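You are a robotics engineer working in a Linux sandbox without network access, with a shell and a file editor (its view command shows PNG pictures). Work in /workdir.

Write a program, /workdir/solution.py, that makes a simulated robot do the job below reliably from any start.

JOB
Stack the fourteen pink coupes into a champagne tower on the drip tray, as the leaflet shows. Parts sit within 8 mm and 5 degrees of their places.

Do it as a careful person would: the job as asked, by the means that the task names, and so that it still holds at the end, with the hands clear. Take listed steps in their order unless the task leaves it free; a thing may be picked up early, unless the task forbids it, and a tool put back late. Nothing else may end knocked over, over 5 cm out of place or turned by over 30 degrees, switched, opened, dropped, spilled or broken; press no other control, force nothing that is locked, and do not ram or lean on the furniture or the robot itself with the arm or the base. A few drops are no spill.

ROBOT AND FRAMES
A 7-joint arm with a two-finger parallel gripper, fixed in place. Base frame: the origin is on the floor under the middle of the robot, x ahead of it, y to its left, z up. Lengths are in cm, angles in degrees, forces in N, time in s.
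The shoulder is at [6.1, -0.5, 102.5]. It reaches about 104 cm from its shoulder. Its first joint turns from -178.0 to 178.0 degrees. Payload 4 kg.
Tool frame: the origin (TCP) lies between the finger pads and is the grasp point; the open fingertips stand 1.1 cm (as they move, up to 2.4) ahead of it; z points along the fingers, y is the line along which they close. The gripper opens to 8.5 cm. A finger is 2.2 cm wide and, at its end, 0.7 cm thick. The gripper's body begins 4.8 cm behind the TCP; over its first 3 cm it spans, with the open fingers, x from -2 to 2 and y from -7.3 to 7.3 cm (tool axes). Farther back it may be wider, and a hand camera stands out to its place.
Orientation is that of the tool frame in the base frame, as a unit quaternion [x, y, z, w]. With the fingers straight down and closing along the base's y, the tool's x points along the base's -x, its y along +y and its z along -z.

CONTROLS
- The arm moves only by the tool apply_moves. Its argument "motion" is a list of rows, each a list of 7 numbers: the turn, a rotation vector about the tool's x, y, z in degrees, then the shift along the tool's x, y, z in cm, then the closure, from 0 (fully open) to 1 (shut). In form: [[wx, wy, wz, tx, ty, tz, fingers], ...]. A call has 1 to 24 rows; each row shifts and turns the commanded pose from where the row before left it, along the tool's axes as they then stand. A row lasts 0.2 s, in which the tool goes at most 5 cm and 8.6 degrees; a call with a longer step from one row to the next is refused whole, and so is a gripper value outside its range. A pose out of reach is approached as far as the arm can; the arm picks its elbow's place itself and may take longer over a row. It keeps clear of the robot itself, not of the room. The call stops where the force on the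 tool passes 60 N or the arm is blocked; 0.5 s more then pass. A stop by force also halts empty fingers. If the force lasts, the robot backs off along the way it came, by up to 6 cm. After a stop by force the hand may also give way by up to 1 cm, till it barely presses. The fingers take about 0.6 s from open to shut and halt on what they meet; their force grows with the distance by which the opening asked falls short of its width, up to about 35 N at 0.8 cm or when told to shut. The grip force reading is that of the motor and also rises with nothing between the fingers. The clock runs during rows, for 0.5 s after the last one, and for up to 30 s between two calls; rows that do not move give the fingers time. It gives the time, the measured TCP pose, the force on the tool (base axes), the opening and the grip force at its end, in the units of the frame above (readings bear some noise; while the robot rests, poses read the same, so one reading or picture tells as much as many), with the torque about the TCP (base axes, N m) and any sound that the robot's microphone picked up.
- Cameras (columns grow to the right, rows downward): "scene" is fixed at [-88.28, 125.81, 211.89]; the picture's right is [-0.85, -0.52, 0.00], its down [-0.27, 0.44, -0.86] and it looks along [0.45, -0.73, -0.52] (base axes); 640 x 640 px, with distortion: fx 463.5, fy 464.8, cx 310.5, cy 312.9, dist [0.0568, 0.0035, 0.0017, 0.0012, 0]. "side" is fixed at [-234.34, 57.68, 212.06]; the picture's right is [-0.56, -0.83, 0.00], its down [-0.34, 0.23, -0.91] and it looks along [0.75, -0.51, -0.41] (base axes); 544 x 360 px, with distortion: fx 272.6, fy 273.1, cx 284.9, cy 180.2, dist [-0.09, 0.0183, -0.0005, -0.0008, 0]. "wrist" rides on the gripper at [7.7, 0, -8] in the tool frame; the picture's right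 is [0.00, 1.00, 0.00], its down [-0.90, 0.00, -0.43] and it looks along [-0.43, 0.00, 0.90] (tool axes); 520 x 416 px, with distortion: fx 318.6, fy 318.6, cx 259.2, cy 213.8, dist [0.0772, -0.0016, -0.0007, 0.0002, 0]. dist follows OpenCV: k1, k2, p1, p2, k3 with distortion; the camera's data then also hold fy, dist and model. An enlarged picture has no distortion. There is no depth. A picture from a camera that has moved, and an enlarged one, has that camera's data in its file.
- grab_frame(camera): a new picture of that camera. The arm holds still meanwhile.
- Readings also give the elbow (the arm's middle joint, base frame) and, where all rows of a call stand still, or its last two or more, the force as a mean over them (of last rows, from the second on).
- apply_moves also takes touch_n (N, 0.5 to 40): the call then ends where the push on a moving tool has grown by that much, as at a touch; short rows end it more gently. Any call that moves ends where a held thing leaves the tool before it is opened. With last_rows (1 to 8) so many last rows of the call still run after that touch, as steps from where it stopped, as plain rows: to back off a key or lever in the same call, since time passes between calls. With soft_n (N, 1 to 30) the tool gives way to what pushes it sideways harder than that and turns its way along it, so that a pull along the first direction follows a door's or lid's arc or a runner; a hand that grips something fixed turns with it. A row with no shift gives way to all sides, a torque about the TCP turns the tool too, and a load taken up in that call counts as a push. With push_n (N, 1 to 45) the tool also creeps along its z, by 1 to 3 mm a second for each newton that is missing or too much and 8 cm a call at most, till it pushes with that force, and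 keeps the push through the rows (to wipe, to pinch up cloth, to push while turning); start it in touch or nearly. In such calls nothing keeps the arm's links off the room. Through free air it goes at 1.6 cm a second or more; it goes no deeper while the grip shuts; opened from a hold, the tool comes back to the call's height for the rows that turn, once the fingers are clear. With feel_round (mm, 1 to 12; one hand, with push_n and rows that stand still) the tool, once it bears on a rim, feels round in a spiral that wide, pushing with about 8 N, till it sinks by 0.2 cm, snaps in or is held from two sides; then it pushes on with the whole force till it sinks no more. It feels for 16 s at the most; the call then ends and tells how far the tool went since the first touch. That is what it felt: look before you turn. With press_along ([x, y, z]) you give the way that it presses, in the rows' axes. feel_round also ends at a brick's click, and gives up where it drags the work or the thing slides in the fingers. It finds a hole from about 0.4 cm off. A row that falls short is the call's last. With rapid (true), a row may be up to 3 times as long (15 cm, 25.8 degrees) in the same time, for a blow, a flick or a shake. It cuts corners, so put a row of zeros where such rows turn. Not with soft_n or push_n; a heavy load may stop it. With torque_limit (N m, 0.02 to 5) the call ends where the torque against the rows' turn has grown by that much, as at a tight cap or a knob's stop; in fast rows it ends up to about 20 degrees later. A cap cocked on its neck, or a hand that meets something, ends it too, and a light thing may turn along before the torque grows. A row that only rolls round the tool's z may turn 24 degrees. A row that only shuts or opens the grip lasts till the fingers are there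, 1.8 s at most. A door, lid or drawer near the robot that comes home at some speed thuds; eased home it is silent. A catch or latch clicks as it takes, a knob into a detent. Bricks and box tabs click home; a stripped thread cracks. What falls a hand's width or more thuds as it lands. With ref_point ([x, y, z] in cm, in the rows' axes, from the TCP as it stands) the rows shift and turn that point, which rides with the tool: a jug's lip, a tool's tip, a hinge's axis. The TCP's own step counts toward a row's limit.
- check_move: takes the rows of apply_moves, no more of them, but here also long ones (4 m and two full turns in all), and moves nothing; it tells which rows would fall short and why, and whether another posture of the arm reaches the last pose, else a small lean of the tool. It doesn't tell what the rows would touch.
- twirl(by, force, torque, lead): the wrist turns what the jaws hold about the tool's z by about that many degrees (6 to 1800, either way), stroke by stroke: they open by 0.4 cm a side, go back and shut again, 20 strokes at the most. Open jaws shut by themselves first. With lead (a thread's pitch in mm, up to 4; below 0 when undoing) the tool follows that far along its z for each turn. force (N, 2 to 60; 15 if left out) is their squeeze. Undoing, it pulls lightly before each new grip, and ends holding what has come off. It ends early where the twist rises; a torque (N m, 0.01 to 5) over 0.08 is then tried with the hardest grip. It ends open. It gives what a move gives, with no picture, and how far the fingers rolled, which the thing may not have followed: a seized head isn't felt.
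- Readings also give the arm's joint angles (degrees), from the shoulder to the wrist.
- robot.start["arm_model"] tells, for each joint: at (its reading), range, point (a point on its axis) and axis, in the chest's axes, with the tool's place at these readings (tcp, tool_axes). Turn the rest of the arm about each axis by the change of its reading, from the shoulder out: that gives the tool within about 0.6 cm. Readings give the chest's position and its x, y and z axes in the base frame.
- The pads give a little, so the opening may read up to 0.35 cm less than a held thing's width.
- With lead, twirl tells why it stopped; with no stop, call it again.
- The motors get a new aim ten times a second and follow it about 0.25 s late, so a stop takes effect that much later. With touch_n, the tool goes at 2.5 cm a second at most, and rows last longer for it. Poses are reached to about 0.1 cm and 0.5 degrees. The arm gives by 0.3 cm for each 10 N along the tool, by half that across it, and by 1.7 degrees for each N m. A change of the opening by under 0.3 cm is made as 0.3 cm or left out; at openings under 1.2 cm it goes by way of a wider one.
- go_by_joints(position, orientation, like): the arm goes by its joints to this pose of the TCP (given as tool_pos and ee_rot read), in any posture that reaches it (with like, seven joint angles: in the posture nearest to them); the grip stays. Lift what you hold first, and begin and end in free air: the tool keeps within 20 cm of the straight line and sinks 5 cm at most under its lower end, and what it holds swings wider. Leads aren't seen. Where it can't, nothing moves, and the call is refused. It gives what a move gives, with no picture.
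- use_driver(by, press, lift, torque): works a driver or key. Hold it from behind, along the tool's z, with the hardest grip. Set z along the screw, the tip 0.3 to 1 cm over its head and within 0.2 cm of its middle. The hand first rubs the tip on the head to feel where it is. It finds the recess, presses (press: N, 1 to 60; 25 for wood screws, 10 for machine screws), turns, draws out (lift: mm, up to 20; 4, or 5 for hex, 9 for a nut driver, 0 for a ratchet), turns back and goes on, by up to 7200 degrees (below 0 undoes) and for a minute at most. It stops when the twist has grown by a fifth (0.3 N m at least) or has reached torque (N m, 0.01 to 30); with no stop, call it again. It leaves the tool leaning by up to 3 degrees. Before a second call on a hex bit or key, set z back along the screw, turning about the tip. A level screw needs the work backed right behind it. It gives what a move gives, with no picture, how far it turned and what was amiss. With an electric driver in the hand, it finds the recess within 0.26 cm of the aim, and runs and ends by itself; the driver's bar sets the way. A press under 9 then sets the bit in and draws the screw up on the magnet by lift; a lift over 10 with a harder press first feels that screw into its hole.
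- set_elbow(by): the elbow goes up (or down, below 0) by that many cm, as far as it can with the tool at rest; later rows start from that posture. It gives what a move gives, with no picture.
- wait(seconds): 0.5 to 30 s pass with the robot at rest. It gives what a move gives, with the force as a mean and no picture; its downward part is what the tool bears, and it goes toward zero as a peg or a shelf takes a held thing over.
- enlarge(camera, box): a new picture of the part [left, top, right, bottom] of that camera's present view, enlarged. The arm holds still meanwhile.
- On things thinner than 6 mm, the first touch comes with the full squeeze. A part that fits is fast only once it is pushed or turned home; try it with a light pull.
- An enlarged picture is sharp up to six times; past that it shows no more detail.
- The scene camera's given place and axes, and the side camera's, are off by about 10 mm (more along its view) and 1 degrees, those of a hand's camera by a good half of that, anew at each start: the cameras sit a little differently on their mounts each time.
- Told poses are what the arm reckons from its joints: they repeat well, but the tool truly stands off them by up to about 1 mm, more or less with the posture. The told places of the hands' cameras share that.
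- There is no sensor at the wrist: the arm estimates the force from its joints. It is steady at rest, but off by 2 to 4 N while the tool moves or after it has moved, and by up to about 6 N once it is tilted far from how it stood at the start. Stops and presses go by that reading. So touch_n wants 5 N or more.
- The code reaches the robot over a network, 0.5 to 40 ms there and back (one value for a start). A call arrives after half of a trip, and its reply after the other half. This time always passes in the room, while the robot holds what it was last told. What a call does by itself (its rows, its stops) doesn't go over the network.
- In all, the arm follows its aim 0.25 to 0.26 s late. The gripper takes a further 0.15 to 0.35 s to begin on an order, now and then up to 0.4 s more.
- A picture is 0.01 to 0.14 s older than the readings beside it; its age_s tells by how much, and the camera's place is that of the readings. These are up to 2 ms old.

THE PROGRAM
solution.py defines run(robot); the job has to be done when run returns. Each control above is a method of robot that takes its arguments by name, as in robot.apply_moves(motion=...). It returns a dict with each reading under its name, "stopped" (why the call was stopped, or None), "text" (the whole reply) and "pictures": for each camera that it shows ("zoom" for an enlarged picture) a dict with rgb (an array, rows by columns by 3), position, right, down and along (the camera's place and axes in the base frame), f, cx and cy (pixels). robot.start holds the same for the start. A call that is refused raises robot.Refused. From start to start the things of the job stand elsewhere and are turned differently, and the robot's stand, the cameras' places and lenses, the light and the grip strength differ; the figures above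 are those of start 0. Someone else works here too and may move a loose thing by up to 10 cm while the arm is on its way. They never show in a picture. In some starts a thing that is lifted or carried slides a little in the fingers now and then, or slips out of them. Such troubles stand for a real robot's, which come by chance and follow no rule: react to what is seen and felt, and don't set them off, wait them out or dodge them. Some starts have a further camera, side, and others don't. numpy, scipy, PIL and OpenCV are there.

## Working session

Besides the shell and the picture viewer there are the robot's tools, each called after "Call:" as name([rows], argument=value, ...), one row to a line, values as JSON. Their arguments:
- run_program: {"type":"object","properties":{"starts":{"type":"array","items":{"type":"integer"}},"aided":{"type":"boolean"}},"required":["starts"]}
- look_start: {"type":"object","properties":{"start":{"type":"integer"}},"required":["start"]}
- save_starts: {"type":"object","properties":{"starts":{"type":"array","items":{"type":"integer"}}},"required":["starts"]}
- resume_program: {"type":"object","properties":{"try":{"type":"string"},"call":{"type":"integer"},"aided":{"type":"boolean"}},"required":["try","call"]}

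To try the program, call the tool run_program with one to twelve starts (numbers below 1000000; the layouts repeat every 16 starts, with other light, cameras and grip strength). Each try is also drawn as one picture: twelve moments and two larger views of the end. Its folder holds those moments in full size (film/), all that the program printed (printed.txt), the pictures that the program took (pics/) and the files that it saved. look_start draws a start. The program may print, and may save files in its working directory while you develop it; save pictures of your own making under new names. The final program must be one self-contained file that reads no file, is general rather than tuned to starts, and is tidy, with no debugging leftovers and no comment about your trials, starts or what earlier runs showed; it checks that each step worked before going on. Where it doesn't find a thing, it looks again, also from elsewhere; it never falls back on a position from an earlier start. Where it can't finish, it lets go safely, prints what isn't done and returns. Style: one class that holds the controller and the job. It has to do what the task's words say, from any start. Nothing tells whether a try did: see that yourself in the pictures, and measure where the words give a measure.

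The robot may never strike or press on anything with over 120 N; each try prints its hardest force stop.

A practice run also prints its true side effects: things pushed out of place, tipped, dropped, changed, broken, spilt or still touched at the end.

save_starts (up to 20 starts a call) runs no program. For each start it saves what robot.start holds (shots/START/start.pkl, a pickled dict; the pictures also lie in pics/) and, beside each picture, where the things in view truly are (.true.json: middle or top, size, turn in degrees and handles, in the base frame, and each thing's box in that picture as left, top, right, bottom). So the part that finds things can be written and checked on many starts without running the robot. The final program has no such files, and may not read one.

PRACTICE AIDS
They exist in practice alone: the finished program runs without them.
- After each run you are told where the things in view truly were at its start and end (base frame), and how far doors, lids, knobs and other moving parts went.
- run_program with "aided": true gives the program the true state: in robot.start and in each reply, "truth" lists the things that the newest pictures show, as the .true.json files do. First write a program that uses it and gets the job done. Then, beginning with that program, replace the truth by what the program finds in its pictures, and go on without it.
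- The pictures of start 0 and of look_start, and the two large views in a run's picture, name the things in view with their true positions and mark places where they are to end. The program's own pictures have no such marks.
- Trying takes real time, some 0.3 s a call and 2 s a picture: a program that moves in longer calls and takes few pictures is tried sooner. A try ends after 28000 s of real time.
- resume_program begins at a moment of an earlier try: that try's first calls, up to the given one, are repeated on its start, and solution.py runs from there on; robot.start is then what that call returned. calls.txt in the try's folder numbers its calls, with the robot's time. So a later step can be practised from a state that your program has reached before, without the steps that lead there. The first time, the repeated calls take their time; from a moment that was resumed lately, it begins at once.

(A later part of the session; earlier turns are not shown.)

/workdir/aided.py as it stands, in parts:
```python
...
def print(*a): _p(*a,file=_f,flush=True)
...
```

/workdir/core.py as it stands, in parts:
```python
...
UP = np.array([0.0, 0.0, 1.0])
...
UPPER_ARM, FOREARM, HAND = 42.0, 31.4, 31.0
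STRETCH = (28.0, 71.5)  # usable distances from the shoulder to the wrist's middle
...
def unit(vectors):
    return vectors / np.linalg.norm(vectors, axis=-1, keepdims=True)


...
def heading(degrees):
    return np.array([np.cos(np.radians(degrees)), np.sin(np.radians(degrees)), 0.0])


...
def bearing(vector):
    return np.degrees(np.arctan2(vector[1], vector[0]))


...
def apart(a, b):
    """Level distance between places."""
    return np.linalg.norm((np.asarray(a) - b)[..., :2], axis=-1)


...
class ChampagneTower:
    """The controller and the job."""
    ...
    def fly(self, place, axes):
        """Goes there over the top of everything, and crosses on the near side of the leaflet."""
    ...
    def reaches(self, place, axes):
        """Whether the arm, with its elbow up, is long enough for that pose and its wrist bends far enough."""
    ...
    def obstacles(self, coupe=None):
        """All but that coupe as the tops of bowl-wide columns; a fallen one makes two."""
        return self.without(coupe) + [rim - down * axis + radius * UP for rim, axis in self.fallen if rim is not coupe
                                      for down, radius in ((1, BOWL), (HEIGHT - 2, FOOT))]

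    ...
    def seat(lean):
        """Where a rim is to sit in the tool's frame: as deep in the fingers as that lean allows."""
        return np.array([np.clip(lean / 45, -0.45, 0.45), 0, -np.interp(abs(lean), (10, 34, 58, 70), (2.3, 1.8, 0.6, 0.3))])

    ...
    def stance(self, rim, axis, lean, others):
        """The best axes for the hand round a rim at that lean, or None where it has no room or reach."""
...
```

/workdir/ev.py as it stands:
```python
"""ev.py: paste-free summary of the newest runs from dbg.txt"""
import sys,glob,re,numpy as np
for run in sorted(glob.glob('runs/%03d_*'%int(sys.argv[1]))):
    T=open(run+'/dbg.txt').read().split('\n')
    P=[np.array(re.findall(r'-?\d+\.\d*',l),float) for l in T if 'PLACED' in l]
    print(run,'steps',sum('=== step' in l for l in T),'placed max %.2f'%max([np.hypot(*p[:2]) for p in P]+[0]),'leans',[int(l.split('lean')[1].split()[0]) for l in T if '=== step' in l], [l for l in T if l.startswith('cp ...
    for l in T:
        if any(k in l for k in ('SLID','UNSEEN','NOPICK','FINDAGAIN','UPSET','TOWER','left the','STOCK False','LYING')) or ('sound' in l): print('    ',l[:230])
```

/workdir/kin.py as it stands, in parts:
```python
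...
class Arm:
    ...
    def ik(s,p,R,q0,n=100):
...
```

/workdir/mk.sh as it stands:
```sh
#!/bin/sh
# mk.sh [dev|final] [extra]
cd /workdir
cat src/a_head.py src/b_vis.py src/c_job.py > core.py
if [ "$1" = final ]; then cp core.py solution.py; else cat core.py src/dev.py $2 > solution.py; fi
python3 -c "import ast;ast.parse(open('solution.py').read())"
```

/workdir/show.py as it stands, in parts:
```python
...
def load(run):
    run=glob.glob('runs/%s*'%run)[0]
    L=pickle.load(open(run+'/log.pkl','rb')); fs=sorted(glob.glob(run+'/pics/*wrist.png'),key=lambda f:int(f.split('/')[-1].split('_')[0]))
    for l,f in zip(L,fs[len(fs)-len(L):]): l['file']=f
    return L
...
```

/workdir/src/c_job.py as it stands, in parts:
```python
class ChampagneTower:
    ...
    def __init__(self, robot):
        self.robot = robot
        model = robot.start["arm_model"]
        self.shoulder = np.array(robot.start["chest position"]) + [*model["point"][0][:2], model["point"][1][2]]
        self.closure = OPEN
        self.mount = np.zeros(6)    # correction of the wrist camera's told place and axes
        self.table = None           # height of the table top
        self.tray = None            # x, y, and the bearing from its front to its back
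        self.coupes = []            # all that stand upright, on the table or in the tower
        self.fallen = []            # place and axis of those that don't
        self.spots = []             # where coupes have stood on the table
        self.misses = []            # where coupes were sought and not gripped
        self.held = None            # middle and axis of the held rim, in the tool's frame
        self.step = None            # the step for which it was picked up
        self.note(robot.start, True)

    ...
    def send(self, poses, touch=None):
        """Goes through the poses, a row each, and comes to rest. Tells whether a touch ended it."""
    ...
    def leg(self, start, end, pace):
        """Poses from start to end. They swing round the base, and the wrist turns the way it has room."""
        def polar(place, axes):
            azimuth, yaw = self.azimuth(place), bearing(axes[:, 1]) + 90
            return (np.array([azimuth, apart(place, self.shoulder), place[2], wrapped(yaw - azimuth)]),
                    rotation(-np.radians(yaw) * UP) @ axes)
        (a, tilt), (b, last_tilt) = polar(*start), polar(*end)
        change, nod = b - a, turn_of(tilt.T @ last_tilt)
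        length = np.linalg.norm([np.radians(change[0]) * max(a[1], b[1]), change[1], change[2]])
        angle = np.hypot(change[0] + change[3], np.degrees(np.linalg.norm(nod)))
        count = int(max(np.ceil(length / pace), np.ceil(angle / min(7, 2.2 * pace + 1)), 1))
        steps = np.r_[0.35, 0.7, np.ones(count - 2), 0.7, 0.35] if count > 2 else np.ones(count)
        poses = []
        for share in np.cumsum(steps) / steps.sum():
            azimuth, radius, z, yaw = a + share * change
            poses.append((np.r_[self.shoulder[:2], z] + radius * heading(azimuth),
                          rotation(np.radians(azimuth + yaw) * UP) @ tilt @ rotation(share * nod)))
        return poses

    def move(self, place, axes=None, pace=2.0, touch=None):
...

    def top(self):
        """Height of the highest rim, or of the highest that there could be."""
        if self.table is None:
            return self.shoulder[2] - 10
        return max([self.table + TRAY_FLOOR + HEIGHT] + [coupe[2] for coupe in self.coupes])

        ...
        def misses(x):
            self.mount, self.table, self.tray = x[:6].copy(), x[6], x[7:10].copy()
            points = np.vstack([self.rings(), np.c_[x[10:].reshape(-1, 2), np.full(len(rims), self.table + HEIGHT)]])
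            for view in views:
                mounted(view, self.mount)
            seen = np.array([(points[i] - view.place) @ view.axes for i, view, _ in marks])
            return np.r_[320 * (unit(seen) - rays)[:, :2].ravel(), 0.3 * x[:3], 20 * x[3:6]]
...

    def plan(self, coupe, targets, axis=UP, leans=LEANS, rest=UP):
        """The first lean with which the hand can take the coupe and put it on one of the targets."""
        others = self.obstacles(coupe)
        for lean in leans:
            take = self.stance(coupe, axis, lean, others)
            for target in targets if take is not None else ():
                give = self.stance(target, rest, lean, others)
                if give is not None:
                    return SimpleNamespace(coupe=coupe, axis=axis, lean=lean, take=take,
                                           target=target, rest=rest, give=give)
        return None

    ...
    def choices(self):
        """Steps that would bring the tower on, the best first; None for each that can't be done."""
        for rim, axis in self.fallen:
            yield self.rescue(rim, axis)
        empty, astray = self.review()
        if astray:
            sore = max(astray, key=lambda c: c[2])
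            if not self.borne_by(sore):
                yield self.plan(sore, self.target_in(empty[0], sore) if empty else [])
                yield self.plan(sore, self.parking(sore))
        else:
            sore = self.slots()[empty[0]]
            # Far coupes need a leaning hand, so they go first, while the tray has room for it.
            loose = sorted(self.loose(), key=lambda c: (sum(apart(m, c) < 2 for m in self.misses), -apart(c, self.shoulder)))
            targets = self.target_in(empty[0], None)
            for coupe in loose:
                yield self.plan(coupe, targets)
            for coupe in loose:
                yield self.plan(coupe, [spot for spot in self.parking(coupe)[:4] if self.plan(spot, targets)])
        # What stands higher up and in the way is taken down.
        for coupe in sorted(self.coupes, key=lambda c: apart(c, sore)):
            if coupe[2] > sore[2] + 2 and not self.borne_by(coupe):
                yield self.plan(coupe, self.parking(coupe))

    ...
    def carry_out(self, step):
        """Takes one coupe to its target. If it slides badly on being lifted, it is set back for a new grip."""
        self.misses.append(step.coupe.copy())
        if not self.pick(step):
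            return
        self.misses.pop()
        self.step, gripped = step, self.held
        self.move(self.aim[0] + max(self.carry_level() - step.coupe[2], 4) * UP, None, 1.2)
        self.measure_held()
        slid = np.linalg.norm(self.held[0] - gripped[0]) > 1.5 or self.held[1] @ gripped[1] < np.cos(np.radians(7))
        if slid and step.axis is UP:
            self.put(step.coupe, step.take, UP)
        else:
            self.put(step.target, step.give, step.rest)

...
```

```bash
cd /workdir && cp core.py keep/v2.py && python3 ev.py 23 | cut -c1-260
```

```text
runs/023_start44 steps 21 placed max 27.73 leans [18, 18, 10, 42, 0, 0, 0, 85, 50, 50, 58, 0, 0, 0, 0, 0, 0, 0, 0, 0, 0] ['cpu 53.708934611']
           #81 apply t 155.1 [57.84, -23.51, 95.81] q [  0  37  36  78 -16  64 -26] F [0.4, 1.1, 0.5] w 6.52 0.1 stopped in row 14: the held thing left the tool; the command ['heard: thud']
     UPSET a coupe slipped out of the fingers
     TOWER [(0, 0.15), (1, 0.05)]
     LYING [ 70.98 -26.98  77.56] [(array([ 71.8 , -28.64,  78.13]), array([ 0.75, -0.65,  0.15]))] [(array([ 68.13, -25.47,  77.41]), np.float64(81.53799534350874))] []
           #128 apply t 238.5 [69.08, -22.47, 90.33] q [ 17  46  39  91   9  21 -57] F [0.8, -0.4, -0.8] w 6.52 0.0 stopped in row 8: the held thing left the tool; the commande 
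     UPSET a coupe slipped out of the fingers
     TOWER [(0, 0.18), (1, 0.05)]
     LYING [ 61.98 -34.98  77.56] [(array([ 63.11, -36.41,  78.03]), array([ 0.59, -0.8 ,  0.09]))] [(array([ 60.21, -32.49,  77.6 ]), np.float64(84.93440069161169))] []
     FINDAGAIN [61.89 26.98 83.86]
     NOPICK [61.86 20.8  83.86]
     LYING [ 53.22 -39.18  77.9 ] [(array([ 52.94, -41.07,  78.11]), array([-0.14, -0.99,  0.09]))] [(array([ 53.64, -36.25,  77.66]), np.float64(84.66204509688914))] []
     UPSET the arm fell short of a pose
     TOWER [(2, 0.18), (3, 0.05), (0, 0.16), (1, 0.05)]
     LYING [ 52.98 -39.98  77.56] [(array([ 52.88, -41.1 ,  78.11]), array([-0.15, -0.99,  0.09]))] [(array([ 53.61, -36.27,  77.68]), np.float64(84.97254336054077))] []
     UPSET the arm fell short of a pose
     TOWER [(0, 0.17), (2, 0.19), (3, 0.04), (1, 0.06)]
     LYING [ 52.98 -39.98  77.56] [(array([ 52.93, -41.1 ,  78.03]), array([-0.14, -0.99,  0.09]))] [(array([ 53.62, -36.27,  77.6 ]), np.float64(84.99168169962263))] []
        HELD SLID [-0.04  0.16  0.45] tilt [2.37 2.81] rim [ 40.89 -36.43  97.63] share 0.57/0.66 foot 0.85
     TOWER [(13, 0.15), (11, 0.06), (12, 0.14), (10, 0.18), (9, 0.07), (6, 0.11), (0, 0.17), (8, 0.09), (2, 0.17), (5, 0.03), (1, 0.06), (3, 0.04), (4, 0.04), (7, 0.11)]
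runs/023_start45 steps 14 placed max 0.15 leans [18, 18, 10, 10, 0, 0, 0, 0, 0, 0, 0, 0, 0, 0] ['cpu 23.40136735']
     TOWER [(13, 0.19), (11, 0.1), (9, 0.07), (12, 0.12), (10, 0.03), (0, 0.05), (6, 0.15), (8, 0.06), (7, 0.11), (3, 0.11), (2, 0.03), (5, 0.07), (1, 0.16), (4, 0.15)]
runs/023_start46 steps 14 placed max 0.19 leans [34, 18, 18, 10, 10, 0, 0, 0, 0, 0, 0, 0, 0, 0] ['cpu 26.123343063']
     TOWER [(13, 0.15), (11, 0.04), (9, 0.09), (12, 0.15), (10, 0.17), (6, 0.17), (0, 0.1), (8, 0.1), (3, 0.08), (2, 0.17), (1, 0.08), (4, 0.19), (5, 0.18), (7, 0.09)]
runs/023_start47 steps 15 placed max 0.18 leans [18, 10, 0, 0, 0, 0, 10, 0, 0, 0, 0, 0, 0, 0, 0] ['cpu 24.72668701']
        HELD SLID [0.03 0.08 0.55] tilt [1.14 1.39] rim [51.98 -5.65 97.62] share 0.59/0.76 foot 0.87
     FINDAGAIN [62.53 21.67 83.87]
     NOPICK [71.11 24.97 83.87]
     TOWER [(13, 0.05), (11, 0.11), (9, 0.14), (10, 0.15), (12, 0.03), (6, 0.18), (0, 0.11), (8, 0.04), (2, 0.09), (5, 0.11), (1, 0.02), (3, 0.08), (4, 0.09), (7, 0.08)]
runs/023_start48 steps 14 placed max 0.18 leans [18, 18, 18, 10, 0, 0, 0, 0, 0, 0, 0, 0, 0, 0] ['cpu 23.410607067']
     TOWER [(13, 0.16), (11, 0.07), (12, 0.04), (9, 0.14), (10, 0.18), (0, 0.09), (6, 0.08), (8, 0.04), (2, 0.07), (3, 0.07), (7, 0.06), (5, 0.04), (1, 0.12), (4, 0.19)]
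runs/023_start49 steps 14 placed max 0.17 leans [26, 18, 10, 10, 10, 10, 0, 0, 0, 0, 0, 0, 0, 0] ['cpu 28.946545778']
     TOWER []
     LYING [-2.01 68.01 77.51] [] [] []
        HELD SLID [ 0.15  0.09 -0.31] tilt [-0.34  0.13] rim [33.05 62.9  98.33] share 0.54/0.61 foot 0.86
     TOWER [(13, 0.12), (11, 0.13), (9, 0.13), (12, 0.09), (10, 0.12), (8, 0.08), (6, 0.11), (0, 0.14), (2, 0.08), (7, 0.08), (5, 0.11), (1, 0.17), (3, 0.09), (4, 0.05)]
runs/023_start50 steps 14 placed max 0.21 leans [18, 0, 0, 0, 0, 0, 0, 0, 0, 0, 0, 0, 0, 0] ['cpu 27.276200203']
     TOWER [(13, 0.16), (10, 0.19), (9, 0.12), (11, 0.17), (12, 0.23), (0, 0.15), (6, 0.17), (2, 0.05), (8, 0.04), (5, 0.1), (1, 0.13), (3, 0.11), (4, 0.02), (7, 0.14)]
runs/023_start51 steps 14 placed max 0.11 leans [26, 26, 18, 10, 10, 0, 0, 0, 0, 0, 0, 0, 0, 0] ['cpu 27.836350063']
     TOWER [(13, 0.05), (11, 0.05), (9, 0.03), (10, 0.07), (12, 0.08), (0, 0.06), (6, 0.06), (8, 0.05), (3, 0.11), (2, 0.11), (5, 0.02), (1, 0.09), (4, 0.03), (7, 0.07)]
runs/023_start52 steps 15 placed max 0.21 leans [18, 10, 10, 0, 10, 0, 0, 0, 0, 0, 0, 0, 0, 0, 0] ['cpu 24.551667382']
     FINDAGAIN [ 4.3  67.19 83.85]
     NOPICK [12.87 68.62 83.85]
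     TOWER [(13, 0.04), (11, 0.06), (9, 0.0), (12, 0.04), (10, 0.08), (6, 0.1), (0, 0.07), (8, 0.12), (2, 0.04), (7, 0.23), (5, 0.19), (1, 0.12), (3, 0.17), (4, 0.13)]
runs/023_start53 steps 14 placed max 0.21 leans [26, 18, 18, 10, 0, 10, 0, 0, 0, 0, 0, 0, 0, 0] ['cpu 23.287062462']
     TOWER [(13, 0.19), (11, 0.15), (9, 0.12), (10, 0.07), (12, 0.13), (6, 0.09), (0, 0.09), (8, 0.09), (7, 0.13), (2, 0.07), (5, 0.21), (1, 0.1), (3, 0.09), (4, 0.21)]
runs/023_start54 steps 15 placed max 24.65 leans [34, 18, 10, 0, 0, 0, 0, 0, 0, 0, 0, 0, 0, 0, 0] ['cpu 25.921144078']
        HELD SLID [-0.09  0.13  1.84] tilt [-1.48  4.36] rim [11.26 56.68 96.26] share 0.64/1.00 foot 0.88
        HELD SLID [-0.15  0.13 -0.26] tilt [-0.98  0.72] rim [30.78 29.96 98.46] share 0.49/0.55 foot 0.72
     TOWER [(13, 0.09), (11, 0.07), (12, 0.04), (9, 0.14), (10, 0.17), (6, 0.18), (0, 0.11), (8, 0.17), (2, 0.04), (1, 0.09), (3, 0.07), (4, 0.06), (5, 0.14), (7, 0.1)]
runs/023_start55 steps 14 placed max 0.16 leans [18, 18, 0, 0, 0, 0, 0, 0, 0, 0, 0, 0, 0, 0] ['cpu 26.953895068']
     TOWER [(13, 0.14), (11, 0.04), (9, 0.07), (12, 0.13), (10, 0.13), (0, 0.12), (6, 0.2), (2, 0.21), (3, 0.11), (8, 0.05), (7, 0.06), (5, 0.15), (1, 0.07), (4, 0.12)]
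```

View /workdir/runs/023_start44/film.png

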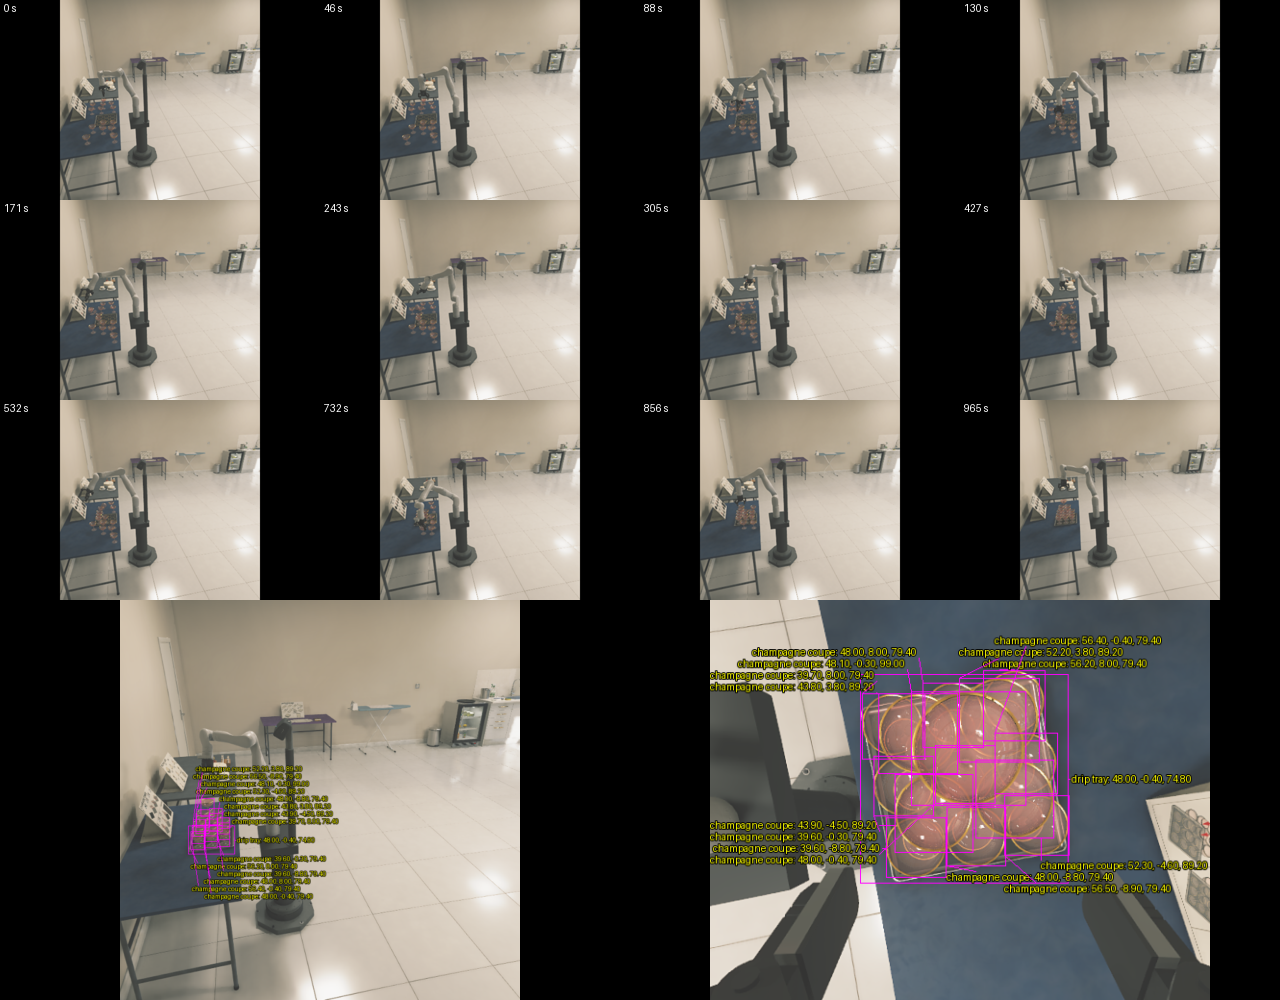

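```bash
cd /workdir && grep -n -E "=== step|UPSET" runs/023_start44/dbg.txt | cut -c1-250; L=$(grep -n "fell short" runs/023_start44/dbg.txt | head -1 | cut -d: -f1); sed -n "$((L-14)),$((L+4))p" runs/023_start44/dbg.txt | cut -c1-260; echo ......; L=$(grep -n "fell short" runs/023_start44/dbg.txt | tail -1 | cut -d: -f1); sed -n "$((L-10)),$((L+4))p" runs/023_start44/dbg.txt | cut -c1-260
```

```text
23:=== step [65.74 47.25 83.86] -> [56.3   8.01 84.36] slot 0 lean 18 axis [0. 0. 1.] [0. 0. 1.] roll -0.00 turns [0, 0]
43:=== step [ 68.79 -38.35  83.86] -> [56.31 -0.39 84.36] slot 1 lean 18 axis [0. 0. 1.] [0. 0. 1.] roll -0.00 turns [0, 65]
62:=== step [ 53.33 -51.45  83.86] -> [56.32 -8.79 84.36] slot 2 lean 10 axis [0. 0. 1.] [0. 0. 1.] roll 0.00 turns [0, -60]
71:UPSET a coupe slipped out of the fingers
101:=== step [ 68.83 -22.01  83.86] -> [56.32 -8.79 84.36] slot 2 lean 42 axis [0. 0. 1.] [0. 0. 1.] roll -0.00 turns [-35, 80]
108:UPSET a coupe slipped out of the fingers
140:=== step [ 68.12 -22.33  83.86] -> [56.32 -8.79 84.36] slot 2 lean 0 axis [0. 0. 1.] [0. 0. 1.] roll 0.00 turns [0, -55]
159:=== step [61.86 27.   83.86] -> [47.88  8.   84.36] slot 3 lean 0 axis [0. 0. 1.] [0. 0. 1.] roll 0.00 turns [0, 0]
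166:=== step [ 53.57 -36.39  83.86] -> [47.88  8.   84.36] slot 3 lean 0 axis [0. 0. 1.] [0. 0. 1.] roll 0.00 turns [60, 0]
185:=== step [ 63.11 -36.41  78.03] -> [ 52.97 -41.15  78.06] slot 2 lean 85 axis [ 0.59 -0.8   0.09] [-0.13 -0.99  0.08] roll -0.10 turns [-20, -56]
202:=== step [ 52.94 -41.07  78.11] -> [ 53.54 -36.38  83.86] slot 2 lean 50 axis [-0.14 -0.99  0.09] [0. 0. 1.] roll -0.29 turns [-55, 0]
204:UPSET the arm fell short of a pose
234:=== step [ 52.88 -41.1   78.11] -> [ 53.54 -36.38  83.86] slot 2 lean 50 axis [-0.15 -0.99  0.09] [0. 0. 1.] roll -0.30 turns [-56, 0]
236:UPSET the arm fell short of a pose
266:=== step [ 52.93 -41.1   78.03] -> [ 53.54 -36.38  83.86] slot 2 lean 58 axis [-0.14 -0.99  0.09] [0. 0. 1.] roll -0.21 turns [-56, -45]
286:=== step [ 53.66 -36.39  83.86] -> [47.91 -0.4  84.36] slot 4 lean 0 axis [0. 0. 1.] [0. 0. 1.] roll 0.00 turns [0, -45]
305:=== step [36.33 51.63 83.86] -> [47.92 -8.8  84.36] slot 5 lean 0 axis [0. 0. 1.] [0. 0. 1.] roll 0.00 turns [0, -35]
325:=== step [61.85 20.79 83.86] -> [39.5   7.99 84.36] slot 6 lean 0 axis [0. 0. 1.] [0. 0. 1.] roll -0.00 turns [0, 0]
344:=== step [49.68 32.18 83.86] -> [39.51 -0.41 84.36] slot 7 lean 0 axis [0. 0. 1.] [0. 0. 1.] roll 0.00 turns [0, 45]
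369:=== step [ 55.6  -21.71  83.86] -> [39.52 -8.81 84.36] slot 8 lean 0 axis [0. 0. 1.] [0. 0. 1.] roll 0.00 turns [0, -30]
388:=== step [ 41.   -36.43  83.86] -> [52.1   3.81 94.16] slot 9 lean 0 axis [0. 0. 1.] [0. 0. 1.] roll 0.00 turns [0, 0]
406:=== step [39.54 35.09 83.86] -> [52.11 -4.59 94.16] slot 10 lean 0 axis [0. 0. 1.] [0. 0. 1.] roll 0.00 turns [0, -60]
425:=== step [49.61 20.14 83.86] -> [43.7   3.8  94.16] slot 11 lean 0 axis [0. 0. 1.] [0. 0. 1.] roll 0.00 turns [0, 0]
444:=== step [37.47 22.74 83.86] -> [43.71 -4.6  94.16] slot 12 lean 0 axis [0. 0. 1.] [0. 0. 1.] roll -0.00 turns [0, -40]
463:=== step [ 37.7  -21.33  83.86] -> [ 47.91  -0.4  103.96] slot 13 lean 0 axis [0. 0. 1.] [0. 0. 1.] roll 0.00 turns [0, 0]
      #224 apply t 404.2 [62.84, -36.26, 77.92] q [-35  63   0  51  -6  64 -15] F [-2.5, 1.2, 2.0] w 7.92 19.7  
      #225 apply t 408.7 [62.83, -36.33, 97.85] q [-35  57   1  27  -6  94 -18] F [-0.7, 1.3, 0.4] w 7.92 20.4  
   HELD [-0.03  0.04  0.14] tilt [ 33.94 -45.94] rim [ 63.01 -36.65  97.92] share 0.69/0.78 foot 0.36
      #227 apply t 412.8 [53.05, -40.75, 98.09] q [-37  51  11  39  -7  94 -54] F [0.4, 0.0, -0.7] w 7.92 20.1  
      #228 apply t 417.7 [53.0, -40.79, 79.89] q [-36  58  11  58  -8  68 -53] F [-1.0, 0.8, -1.1] w 7.92 20.0  
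      #229 apply t 420.6 [52.97, -40.8, 78.0] q [-36  60  11  58  -8  66 -52] F [-0.1, 0.7, 1.4] w 7.92 20.6 stopped in row 12: the force on the tool changed by as much  
      #230 apply t 421.7 [52.98, -40.8, 78.0] q [-36  60  11  58  -8  66 -52] F [-0.2, 0.9, 1.4] w 8.53 0.2  
      #231 apply t 424.2 [53.57, -40.81, 86.0] q [-35  55  12  53  -8  76 -53] F [0.2, 0.6, 1.5] w 8.53 0.1  
      #232 apply t 427.3 [50.05, -41.91, 103.88] q [-37  45  20  42 -14  95 -89] F [-0.3, 0.6, -0.5] w 8.53 0.0  
      #234 apply t 431.9 [42.3, -30.02, 103.53] q [-28   0  12 124  -1  13   1] F [-0.5, -0.3, -0.9] w 8.53 0.0  
      #236 apply t 436.6 [55.31, -35.49, 103.85] q [-37  44  -3  41   2  94  95] F [-0.7, -0.1, 0.9] w 8.53 0.1  
LYING [ 53.22 -39.18  77.9 ] [(array([ 52.94, -41.07,  78.11]), array([-0.14, -0.99,  0.09]))] [(array([ 53.64, -36.25,  77.66]), np.float64(84.66204509688914))] []
=== step [ 52.94 -41.07  78.11] -> [ 53.54 -36.38  83.86] slot 2 lean 50 axis [-0.14 -0.99  0.09] [0. 0. 1.] roll -0.29 turns [-55, 0]
      #238 apply t 442.6 [52.65, -37.35, 97.76] q [-38  63   3  16  -1 117  33] F [-1.2, 0.6, 1.2] w 8.53 0.1  ['out of reach, approached as far as the arm can: row 12 (row 12: joint 6 at its end (1 is at the shoulder); short by 0.3 cm and 3.0 degrees)']
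UPSET the arm fell short of a pose
CLEAR
      #239 apply t 443.4 [52.65, -37.31, 97.83] q [-38  63   3  16  -1 117  33] F [-1.3, 0.3, 1.3] w 8.53 0.0  
      #240 apply t 444.4 [47.99, -33.57, 103.76] q [-37  47   2  38   0 111  33] F [-0.3, 1.0, 0.6] w 8.53 0.0  
      #241 apply t 445.7 [47.9, -33.6, 108.03] q [-40  48  -9  30   8 117  30] F [-0.3, 1.8, 0.0] w 8.53 0.1  ['out of reach, approached as far as the arm can: row 3 (row 3: joint 6 at its end (1 is at the shoulder); short by 1.8 cm and 2.0 degrees)']
......
      #269 apply t 496.5 [49.79, -42.65, 103.51] q [-24  54  72  42 -53 106 -74] F [-1.0, 1.0, 1.4] w 8.53 0.0  
      #271 apply t 497.6 [45.48, -38.46, 109.59] q [-18  46  78  51 -48 108 -69] F [-0.4, -0.4, 0.0] w 8.53 0.0  
      #272 apply t 498.7 [41.19, -34.2, 115.54] q [-12  36  76  55 -38 110 -70] F [-0.7, 1.0, 1.6] w 8.53 0.0  
      #273 go_by t 502.9 [38.27, -31.37, 114.5] q [-38   0   7  93   0  61   0] F [-0.4, -0.1, 0.6] w 8.53 0.2  
      #274 apply t 504.9 [42.05, -30.74, 103.49] q [-36   1   5 124  -1  13   2] F [0.7, -2.5, 0.1] w 8.53 0.1  
      #276 apply t 509.5 [55.07, -36.35, 103.5] q [-40  46 -11  40   8  94  93] F [-0.7, 0.2, 0.4] w 8.53 0.0  
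LYING [ 52.98 -39.98  77.56] [(array([ 52.88, -41.1 ,  78.11]), array([-0.15, -0.99,  0.09]))] [(array([ 53.61, -36.27,  77.68]), np.float64(84.97254336054077))] []
STOCK True 9 13 [[41.1, -36.4, 83.9], [55.6, -21.7, 83.9], [61.8, 20.8, 83.9], [49.7, 32.2, 83.9], [39.5, 35.1, 83.9], [49.6, 20.1, 83.9], [36.3, 51.6, 83.9], [37.5, 22.7, 83.9], [37.7, -21.3, 83.9], [56.5, -8.9, 84.4], [47.9, 8.0, 84.4], [56.1, 8.0, 84.4], [5
=== step [ 52.88 -41.1   78.11] -> [ 53.54 -36.38  83.86] slot 2 lean 50 axis [-0.15 -0.99  0.09] [0. 0. 1.] roll -0.30 turns [-56, 0]
      #278 apply t 515.7 [52.35, -37.85, 97.56] q [-38  63   1  16   1 117  33] F [-0.6, 0.3, 0.8] w 8.53 0.2  ['out of reach, approached as far as the arm can: row 12 (row 12: joint 6 at its end (1 is at the shoulder); short by 0.3 cm and 3.0 degrees)']
UPSET the arm fell short of a pose
CLEAR
      #279 apply t 516.4 [52.36, -37.82, 97.59] q [-38  63   1  16   1 117  33] F [-0.8, 0.3, 0.9] w 8.53 0.0  
      #280 apply t 517.5 [47.73, -33.99, 103.6] q [-38  48   1  38   1 110  33] F [-1.3, 0.1, 1.7] w 8.53 0.1  
      #281 apply t 518.9 [47.72, -34.08, 107.86] q [-41  48 -10  30   9 117  30] F [-1.3, 0.9, -0.2] w 8.53 0.2  ['out of reach, approached as far as the arm can: row 3 (row 3: joint 6 at its end (1 is at the shoulder); short by 1.8 cm and 2.0 degrees)']
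```

```bash
cd /workdir && grep -n -B12 -A3 "left the tool" runs/023_start44/dbg.txt | cut -c1-260; python3 - <<'E'
import pickle
s=pickle.load(open('shots/0/start.pkl','rb'))
print(s['arm_model'])
E
cat kin.py
```

```text
58-      #68 apply t 133.6 [56.53, 0.13, 82.29] q [-18  39 -11 100 -18  37  88] F [-1.6, 0.6, 1.3] w 8.53 0.0  
59-      #69 apply t 135.5 [56.49, 0.12, 86.8] q [-18  35 -10  98 -17  44  86] F [-1.3, 0.1, 1.3] w 8.53 0.0  
60-      #70 apply t 137.2 [56.46, 0.08, 94.87] q [-17  28 -10  92 -16  56  82] F [-0.9, 0.2, 0.8] w 8.53 0.1  
61-   PLACED 1 [ 0.08 -0.03  0.  ]
62-=== step [ 53.33 -51.45  83.86] -> [56.32 -8.79 84.36] slot 2 lean 10 axis [0. 0. 1.] [0. 0. 1.] roll 0.00 turns [0, -60]
63-      #72 apply t 142.4 [53.63, -51.63, 94.26] q [-39  54  27  43 -23  77  10] F [0.1, -0.1, 0.7] w 8.53 0.1  
64-      #74 apply t 143.6 [53.54, -51.59, 86.41] q [-38  57  25  52 -24  65  12] F [-0.9, 1.1, 0.8] w 8.53 0.1  
65-      #76 apply t 144.5 [53.48, -51.69, 85.65] q [-38  57  25  53 -24  64  12] F [-1.3, 1.7, 0.5] w 8.53 0.1  
66-      #77 apply t 147.4 [53.53, -51.65, 81.45] q [-38  60  24  56 -24  59  13] F [0.4, 0.3, 1.4] w 8.53 0.0  
67-      #78 apply t 148.5 [53.52, -51.66, 81.47] q [-38  60  24  56 -24  59  13] F [0.3, 0.3, 1.6] w 7.92 19.1  
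68-      #79 apply t 152.0 [53.53, -51.71, 95.7] q [-39  53  27  42 -23  78   9] F [-0.1, -0.7, -1.2] w 7.96 19.3  
69-   HELD [-0.05  0.07  0.03] tilt [-0.72 -0.64] rim [ 53.25 -51.59  98.05] share 0.52/0.57 foot 0.94
70:      #81 apply t 155.1 [57.84, -23.51, 95.81] q [  0  37  36  78 -16  64 -26] F [0.4, 1.1, 0.5] w 6.52 0.1 stopped in row 14: the held thing left the tool; the command ['heard: thud']
71-UPSET a coupe slipped out of the fingers
72-CLEAR
73-      #82 apply t 156.2 [57.8, -23.49, 95.85] q [  0  37  36  78 -16  64 -26] F [-0.1, -0.3, 0.7] w 8.53 0.1  
--
95-      #115 apply t 210.9 [52.45, -22.87, 115.6] q [  0  39  72  47 -41 113 -73] F [1.7, 0.5, 1.5] w 8.53 0.0  
96-      #116 go_by t 215.3 [46.37, -19.84, 114.53] q [-19   0   7  93   0  61   0] F [-0.3, 0.3, 1.6] w 8.53 0.0  
97-      #117 apply t 217.6 [57.7, -21.51, 103.45] q [-23  12   0 111  -1  15   1] F [0.0, -1.4, 0.1] w 8.53 0.1  
98-      #119 apply t 222.1 [66.36, -20.52, 103.52] q [-24  53 -21  27  17 101  91] F [-2.0, 2.0, 1.4] w 8.53 0.0  
99-LYING [ 70.98 -26.98  77.56] [(array([ 71.8 , -28.64,  78.13]), array([ 0.75, -0.65,  0.15]))] [(array([ 68.13, -25.47,  77.41]), np.float64(81.53799534350874))] []
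100-STOCK True 9 13 [[41.1, -36.4, 83.9], [53.5, -36.4, 83.9], [55.6, -21.7, 83.9], [68.8, -22.0, 83.9], [61.9, 27.0, 83.9], [49.7, 32.2, 83.9], [39.6, 35.1, 83.9], [49.6, 20.2, 83.9], [36.3, 51.6, 83.9], [37.5, 22.8, 83.9], [37.7, -21.3, 83.9], [56.2, 8.0, 84
101-=== step [ 68.83 -22.01  83.86] -> [56.32 -8.79 84.36] slot 2 lean 42 axis [0. 0. 1.] [0. 0. 1.] roll -0.00 turns [-35, 80]
102-      #121 apply t 230.5 [69.19, -22.44, 95.39] q [ 16  41  38  88  11  27 -55] F [-1.0, -0.1, -0.4] w 8.53 0.1  
103-      #123 apply t 231.6 [69.09, -22.43, 87.47] q [ 17  49  39  92   9  17 -58] F [-0.9, -1.2, -0.1] w 8.53 0.0  
104-      #125 apply t 232.6 [69.12, -22.49, 86.71] q [ 17  50  39  92   9  16 -59] F [-1.4, -1.5, -0.1] w 8.53 0.0  
105-      #126 apply t 235.5 [69.15, -22.52, 82.54] q [ 17  54  39  93   8  12 -61] F [0.4, -0.8, 0.4] w 8.53 0.1  
106-      #127 apply t 236.6 [69.13, -22.53, 82.57] q [ 17  54  40  93   8  12 -61] F [-0.1, -1.7, 0.7] w 7.88 20.2  
107:      #128 apply t 238.5 [69.08, -22.47, 90.33] q [ 17  46  39  91   9  21 -57] F [0.8, -0.4, -0.8] w 6.52 0.0 stopped in row 8: the held thing left the tool; the commande 
108-UPSET a coupe slipped out of the fingers
109-CLEAR
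110-      #129 apply t 239.6 [69.09, -22.47, 90.33] q [ 17  46  39  91   9  21 -57] F [0.5, -0.3, -0.6] w 8.53 0.1  
{'at': [8.93, 14.64, 30.21, 85.64, -7.45, 81.83, -158.41], 'range': [[-175.0, 175.0], [-126.0, 126.0], [-175.0, 175.0], [2.0, 145.0], [-175.0, 175.0], [-117.0, 117.0], [-175.0, 175.0]], 'point': [[6.0, 0.0, -12.84], [6.08, -0.53, 0.0], [11.43, -0.34, 20.36], [16.91, 1.08, 40.63], [36.31, -5.9, 37.54], [46.07, -9.73, 36.02], [46.05, -9.68, 19.27]], 'axis': [[0.0, 0.0, 1.0], [-0.1552, 0.9879, 0.0], [-0.2496, -0.0392, -0.9676], [0.3468, 0.9293, -0.1271], [-0.9205, 0.3632, 0.1441], [0.3672, 0.9301, 0.0012], [0.0015, -0.0018, 1.0]], 'slides': [False, False, False, False, False, False, False], 'tcp': [46.03, -9.65, 5.07], 'tool_axes': [[-1.0, -0.0008, 0.0015], [-0.0008, 1.0, 0.0018], [-0.0015, 0.0018, -1.0]]}
import numpy as np,pickle
from scipy.spatial.transform import Rotation as Rot
def rotm(v):
    t=np.linalg.norm(v)
    if t<1e-12: return np.eye(3)
    k=v/t;K=np.array([[0,-k[2],k[1]],[k[2],0,-k[0]],[-k[1],k[0],0]])
    return np.eye(3)+np.sin(t)*K+(1-np.cos(t))*K@K
class Arm:
    def __init__(s,st):
        m=st['arm_model']; s.at=np.array(m['at']); s.rng=np.array(m['range']); c=np.array(st['chest position'])
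        s.pt=np.array(m['point'])+c; s.ax=np.array(m['axis']); s.ax/=np.linalg.norm(s.ax,axis=1)[:,None]
        s.tcp=np.array(m['tcp'])+c; s.R0=Rot.from_matrix(np.array(m['tool_axes']).T).as_matrix()
    def fk(s,q):
        R=np.eye(3);t=np.zeros(3);P=[];A=[]
        for i in range(7):
            P.append(R@s.pt[i]+t);A.append(R@s.ax[i])
            Ri=rotm(s.ax[i]*np.radians(q[i]-s.at[i]))
            t=t+R@(s.pt[i]-Ri@s.pt[i]);R=R@Ri
        return R@s.tcp+t,R@s.R0,np.array(P),np.array(A)
    def ik(s,p,R,q0,n=100):
        q=np.array(q0,float)
        for _ in range(n):
            pp,RR,P,A=s.fk(q)
            e=np.r_[p-pp,20*Rot.from_matrix(R@RR.T).as_rotvec()]
            if np.linalg.norm(e)<0.02: return q,True
            J=np.vstack([np.cross(A,pp-P).T,20*A.T])
            dq=np.degrees(J.T@np.linalg.solve(J@J.T+1.0*np.eye(6),e))
            dq*=min(1,15/np.abs(dq).max())
            q=np.clip(q+dq,s.rng[:,0],s.rng[:,1])
        return q,False
if __name__=='__main__':
    np.set_printoptions(precision=2,suppress=True,linewidth=150)
    for k in (0,8,10):
        st=pickle.load(open(f'shots/{k}/start.pkl','rb')); a=Arm(st)
        p,R,P,A=a.fk(np.zeros(7)); print(p,R,P,A,sep='\n')
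```

```bash
cd /workdir && cat > t15.py <<'E'
import pickle, numpy as np
from core import *
from kin import Arm
np.set_printoptions(precision=1,suppress=True,linewidth=170)
st=pickle.load(open('shots/12/start.pkl','rb'))
class R: start=st; Refused=Exception
j=ChampagneTower(R()); arm=Arm(st)
log=pickle.load(open('runs/023_start44/log.pkl','rb'))
e=[l for l in log if l['n']==237][0]
j.table,j.tray,j.coupes=e['table'],e['tray'],e['coupes']; j.aim=e['p'],e['R']
rim,axis=np.array([52.94,-41.07,78.11]),unit(np.array([-.14,-.99,.09]))
j.fallen=[(rim,axis)]
axes=j.stance(rim,axis,50,j.obstacles(rim))
back=unit(UP-axes[2,1]*axes[:,1]); reach=axes@j.seat(50)
out=[]
j.send=lambda poses,touch=None: out.extend(poses)
j.fly(rim-reach+13*back,axes)
q=np.array([-37,44,-3,41,2,94,95.])
for p,a in out:
    q,ok=arm.ik(p,a,q)
    w=p-HAND*a[:,2]-j.shoulder
    print(p,'span %.1f'%np.linalg.norm(w),j.reaches(p,a),ok,q)
print(j.shoulder)
E
python3 t15.py
```

```text
[ 55.2 -35.6 103.7] span 68.8 True True [-36.4  44.6  -2.3  41.6   2.3  94.1  93. ]
[ 55.1 -35.7 103.3] span 68.9 True True [-35.7  44.9  -1.1  41.6   2.4  94.3  88.8]
[ 54.8 -35.9 102.7] span 69.0 True True [-34.8  45.8   0.6  40.9   2.4  95.1  82.8]
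[ 54.6 -36.1 102.1] span 69.3 True True [-34.1  47.    2.2  39.6   2.2  96.5  76.9]
[ 54.4 -36.3 101.6] span 69.7 True True [-33.6  48.5   3.7  37.8   1.8  98.3  71.1]
[ 54.1 -36.4 101. ] span 70.2 True True [-33.3  50.3   5.   35.4   1.2 100.6  65.4]
[ 53.9 -36.6 100.5] span 70.7 True True [-33.4  52.3   6.2  32.5   0.4 103.4  59.8]
[ 53.6 -36.8  99.9] span 71.3 True True [-33.7  54.6   7.2  29.   -0.7 106.5  54.2]
[ 53.4 -37.   99.3] span 71.9 False True [-34.3  57.2   8.   25.   -1.9 109.9  48.5]
[ 53.2 -37.2  98.8] span 72.5 False True [-35.3  60.    8.5  20.2  -3.4 113.8  42.8]
[ 52.9 -37.4  98.2] span 73.0 False False [-36.6  63.4   7.9  14.1  -4.4 117.   36.6]
[ 52.7 -37.5  97.7] span 73.5 False False [-38.3  68.2   6.4   4.3  -5.1 117.   30. ]
[ 52.4 -37.7  97.1] span 73.9 False False [-39.6  70.1   8.1   2.   -9.1 117.   23.7]
[ 52.2 -37.9  96.5] span 74.2 False False [-41.   71.4  13.9   2.  -17.4 117.   17.2]
[ 52.  -38.1  96. ] span 74.4 False False [-42.5  72.1  23.9   2.  -30.3 117.   10.6]
[ 51.7 -38.2  95.4] span 74.5 False False [-43.9  72.3  37.9   2.  -47.3 117.    4.2]
[ 51.5 -38.4  94.9] span 74.4 False False [-45.1  72.6  52.6   2.  -65.  117.   -1.8]
[ 51.2 -38.6  94.3] span 74.1 False False [-46.3  73.2  61.7   2.  -77.1 117.   -7.8]
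[ 51.  -38.7  93.7] span 73.7 False False [-47.5  73.7  59.8   2.  -78.1 117.  -13. ]
[ 50.7 -38.9  93.2] span 73.1 False False [-47.7  70.7  25.6  12.7 -43.5 117.  -13.1]
[ 50.5 -39.1  92.6] span 72.3 False True [-47.7  67.9  25.2  21.9 -43.7 116.9 -14.3]
[ 50.2 -39.2  92.1] span 71.3 True True [-48.2  65.7  25.1  29.3 -45.  112.6 -16. ]
[ 50.  -39.4  91.5] span 70.1 True True [-48.7  63.6  25.   36.1 -46.6 108.4 -17.6]
[ 49.7 -39.6  90.9] span 68.7 True True [-49.3  61.7  24.9  42.8 -48.4 104.2 -19.1]
[ 49.6 -39.7  90.6] span 67.7 True True [-49.7  60.4  25.   47.4 -49.9 101.3 -19.9]
[ 49.5 -39.7  90.4] span 67.1 True True [-49.9  59.7  25.   49.6 -50.8  99.8 -20.2]
[ 49.5 -39.7  90. ] span 67.0 True True [-49.9  59.9  25.   49.9 -50.8  99.5 -19.9]
[  6.    0.  102.5]
```

```bash
cd /workdir && python3 - <<'E'
p='src/c_job.py'; s=open(p).read()
def rep(a,b):
    global s
    assert s.count(a)==1,a
    s=s.replace(a,b)
rep('''        poses = []
        for stop in stops[1:]:
            last = poses[-1] if poses else self.aim
            if np.linalg.norm(stop[0] - last[0]) > 0.5 or stop is stops[-1]:
                poses += self.leg(last, stop, 4.0 if self.held is None else 2.8)
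        self.send(poses)
''','''        poses = [self.aim]
        for stop in stops[1:]:
            if np.linalg.norm(stop[0] - poses[-1][0]) > 0.5 or stop is stops[-1]:
                for pose in self.leg(poses[-1], stop, 4.0 if self.held is None else 2.8):
                    poses += self.leg(poses[-1], self.drawn_in(*pose) if pose[0][2] > level - 1 else pose, 4.6)
        self.send(poses[1:])
''')
rep('''    def top(self):
''','''    def drawn_in(self, place, axes):
        """The pose, shifted level towards the shoulder by as much as the arm is too short for it."""
        wrist = place - HAND * axes[:, 2] - self.shoulder
        excess = np.linalg.norm(wrist[:2]) - np.sqrt(max(STRETCH[1] ** 2 - wrist[2] ** 2, 0))
        return place - max(excess, 0) * heading(bearing(wrist)), axes

    def top(self):
''')
rep('''        self.misses = []            # where coupes were sought and not gripped
''','''        self.misses = []            # where and with what lean coupes were sought and not gripped
''')
rep('''        """The first lean with which the hand can take the coupe and put it on one of the targets."""
        others = self.obstacles(coupe)
        for lean in leans:
''','''        """A step that takes the coupe to one of the targets, with the first lean that serves and has not failed."""
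        others = self.obstacles(coupe)
        for lean in sorted(leans, key=self.failed_leans(coupe).count):
''')
rep('''    def plan(self, coupe''','''    def failed_leans(self, coupe):
        return [lean for place, lean in self.misses if apart(place, coupe) < 2]

    def plan(self, coupe''')
rep('''key=lambda c: (sum(apart(m, c) < 2 for m in self.misses), -apart(c, self.shoulder)))''','''key=lambda c: (len(self.failed_leans(c)), -apart(c, self.shoulder)))''')
rep('''self.misses.append(step.coupe.copy())''','''self.misses.append((step.coupe.copy(), step.lean))''')
open(p,'w').write(s)
E
./mk.sh dev && python3 t15.py; cat b4.py; cat b3.py | head -60
```

```text
[ 55.2 -35.6 103.7] span 68.8 True True [-36.4  44.6  -2.3  41.6   2.3  94.1  93. ]
[ 55.1 -35.7 103.3] span 68.9 True True [-35.7  44.9  -1.1  41.6   2.4  94.3  88.8]
[ 54.8 -35.9 102.7] span 69.0 True True [-34.8  45.8   0.6  40.9   2.4  95.1  82.8]
[ 54.6 -36.1 102.1] span 69.3 True True [-34.1  47.    2.2  39.6   2.2  96.5  76.9]
[ 54.4 -36.3 101.6] span 69.7 True True [-33.6  48.5   3.7  37.8   1.8  98.3  71.1]
[ 54.1 -36.4 101. ] span 70.2 True True [-33.3  50.3   5.   35.4   1.2 100.6  65.4]
[ 53.9 -36.6 100.5] span 70.7 True True [-33.4  52.3   6.2  32.5   0.4 103.4  59.8]
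[ 53.6 -36.8  99.9] span 71.3 True True [-33.7  54.6   7.2  29.   -0.7 106.5  54.2]
[ 53.1 -36.8  99.3] span 71.5 False True [-34.2  56.    8.   27.5  -1.8 108.6  48.6]
[ 52.3 -36.6  98.8] span 71.5 False True [-34.8  56.6   8.6  27.6  -3.1 109.8  43. ]
[ 51.6 -36.4  98.2] span 71.5 False True [-35.5  57.3   9.   27.6  -4.6 111.   37.4]
[ 51.  -36.2  97.7] span 71.5 False True [-36.5  58.    9.3  27.6  -6.3 112.1  31.9]
[ 50.5 -36.1  97.1] span 71.5 False True [-37.6  58.7   9.5  27.6  -8.2 113.1  26.4]
[ 50.  -36.   96.5] span 71.5 False True [-38.8  59.4   9.6  27.6 -10.3 113.8  20.9]
[ 49.7 -36.   96. ] span 71.5 False True [-40.2  60.2   9.6  27.6 -12.6 114.4  15.5]
[ 49.4 -36.1  95.4] span 71.5 False True [-41.7  60.9   9.5  27.6 -15.  114.7  10.1]
[ 49.3 -36.3  94.9] span 71.5 False True [-43.2  61.7   9.3  27.6 -17.6 114.7   4.7]
[ 49.3 -36.6  94.3] span 71.5 False True [-44.9  62.5   9.   27.6 -20.2 114.5  -0.6]
[ 49.4 -37.   93.7] span 71.5 False True [-46.6  63.3   8.7  27.6 -22.9 113.9  -5.7]
[ 49.7 -37.6  93.2] span 71.5 False True [-48.4  64.1   8.3  27.6 -25.5 113.  -10.8]
[ 50.  -38.4  92.6] span 71.5 False True [-50.2  64.9   7.9  27.6 -28.2 111.8 -15.6]
[ 50.2 -39.2  92.1] span 71.3 True True [-52.   65.2   7.5  28.7 -30.8 109.8 -19.9]
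[ 50.  -39.4  91.5] span 70.1 True True [-53.4  62.9   7.2  35.6 -32.7 104.8 -22.2]
[ 49.7 -39.6  90.9] span 68.7 True True [-54.9  60.8   7.1  42.3 -35.   99.8 -24.1]
[ 49.6 -39.7  90.6] span 67.7 True True [-55.9  59.4   7.   46.9 -36.7  96.3 -25.2]
[ 49.5 -39.7  90.4] span 67.1 True True [-56.4  58.7   7.   49.1 -37.6  94.6 -25.6]
[ 49.5 -39.7  90. ] span 67.0 True True [-56.3  58.9   7.   49.4 -37.6  94.2 -25.4]
[  6.    0.  102.5]
def run(robot):
    spy = Spy(robot)
    spy.start = dict(robot.start, arm_model=dict(point=[[6.1, -0.5, 0], [0, 0, 0.04]]))
    spy.start.setdefault("chest position", [-0.01, 0.0, 102.46])
    s = spy.job = Dev(spy)
    try: s.run()
    finally: pickle.dump(spy.log, open('log.pkl', 'wb'))
def body(s, spy):
    s.fallen=[(np.array([ 62.52, -15.81,  78.  ]), unit(np.array([-1.  ,  0.02,  0.08]))),(np.array([37.03, 47.93, 78.17]), unit(np.array([-0.62, -0.78,  0.08]))),(np.array([ 5.48, 50.89, 78.19]), unit(np.array([ 0.38, -0.92,  0.09])))]
    s.spots+=[np.array([x,y,83.8]) for x,y in ((41.1,53.1),(8.4,60.5),(69.5,-18.5))]
    while s.fallen:
        step = s.next_step()
        if step is None or step.axis is UP:
            dbg('NO RESCUE'); break
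        try: s.carry_out(step)
        except s.Upset as e:
            dbg('UPSET', e); break
```

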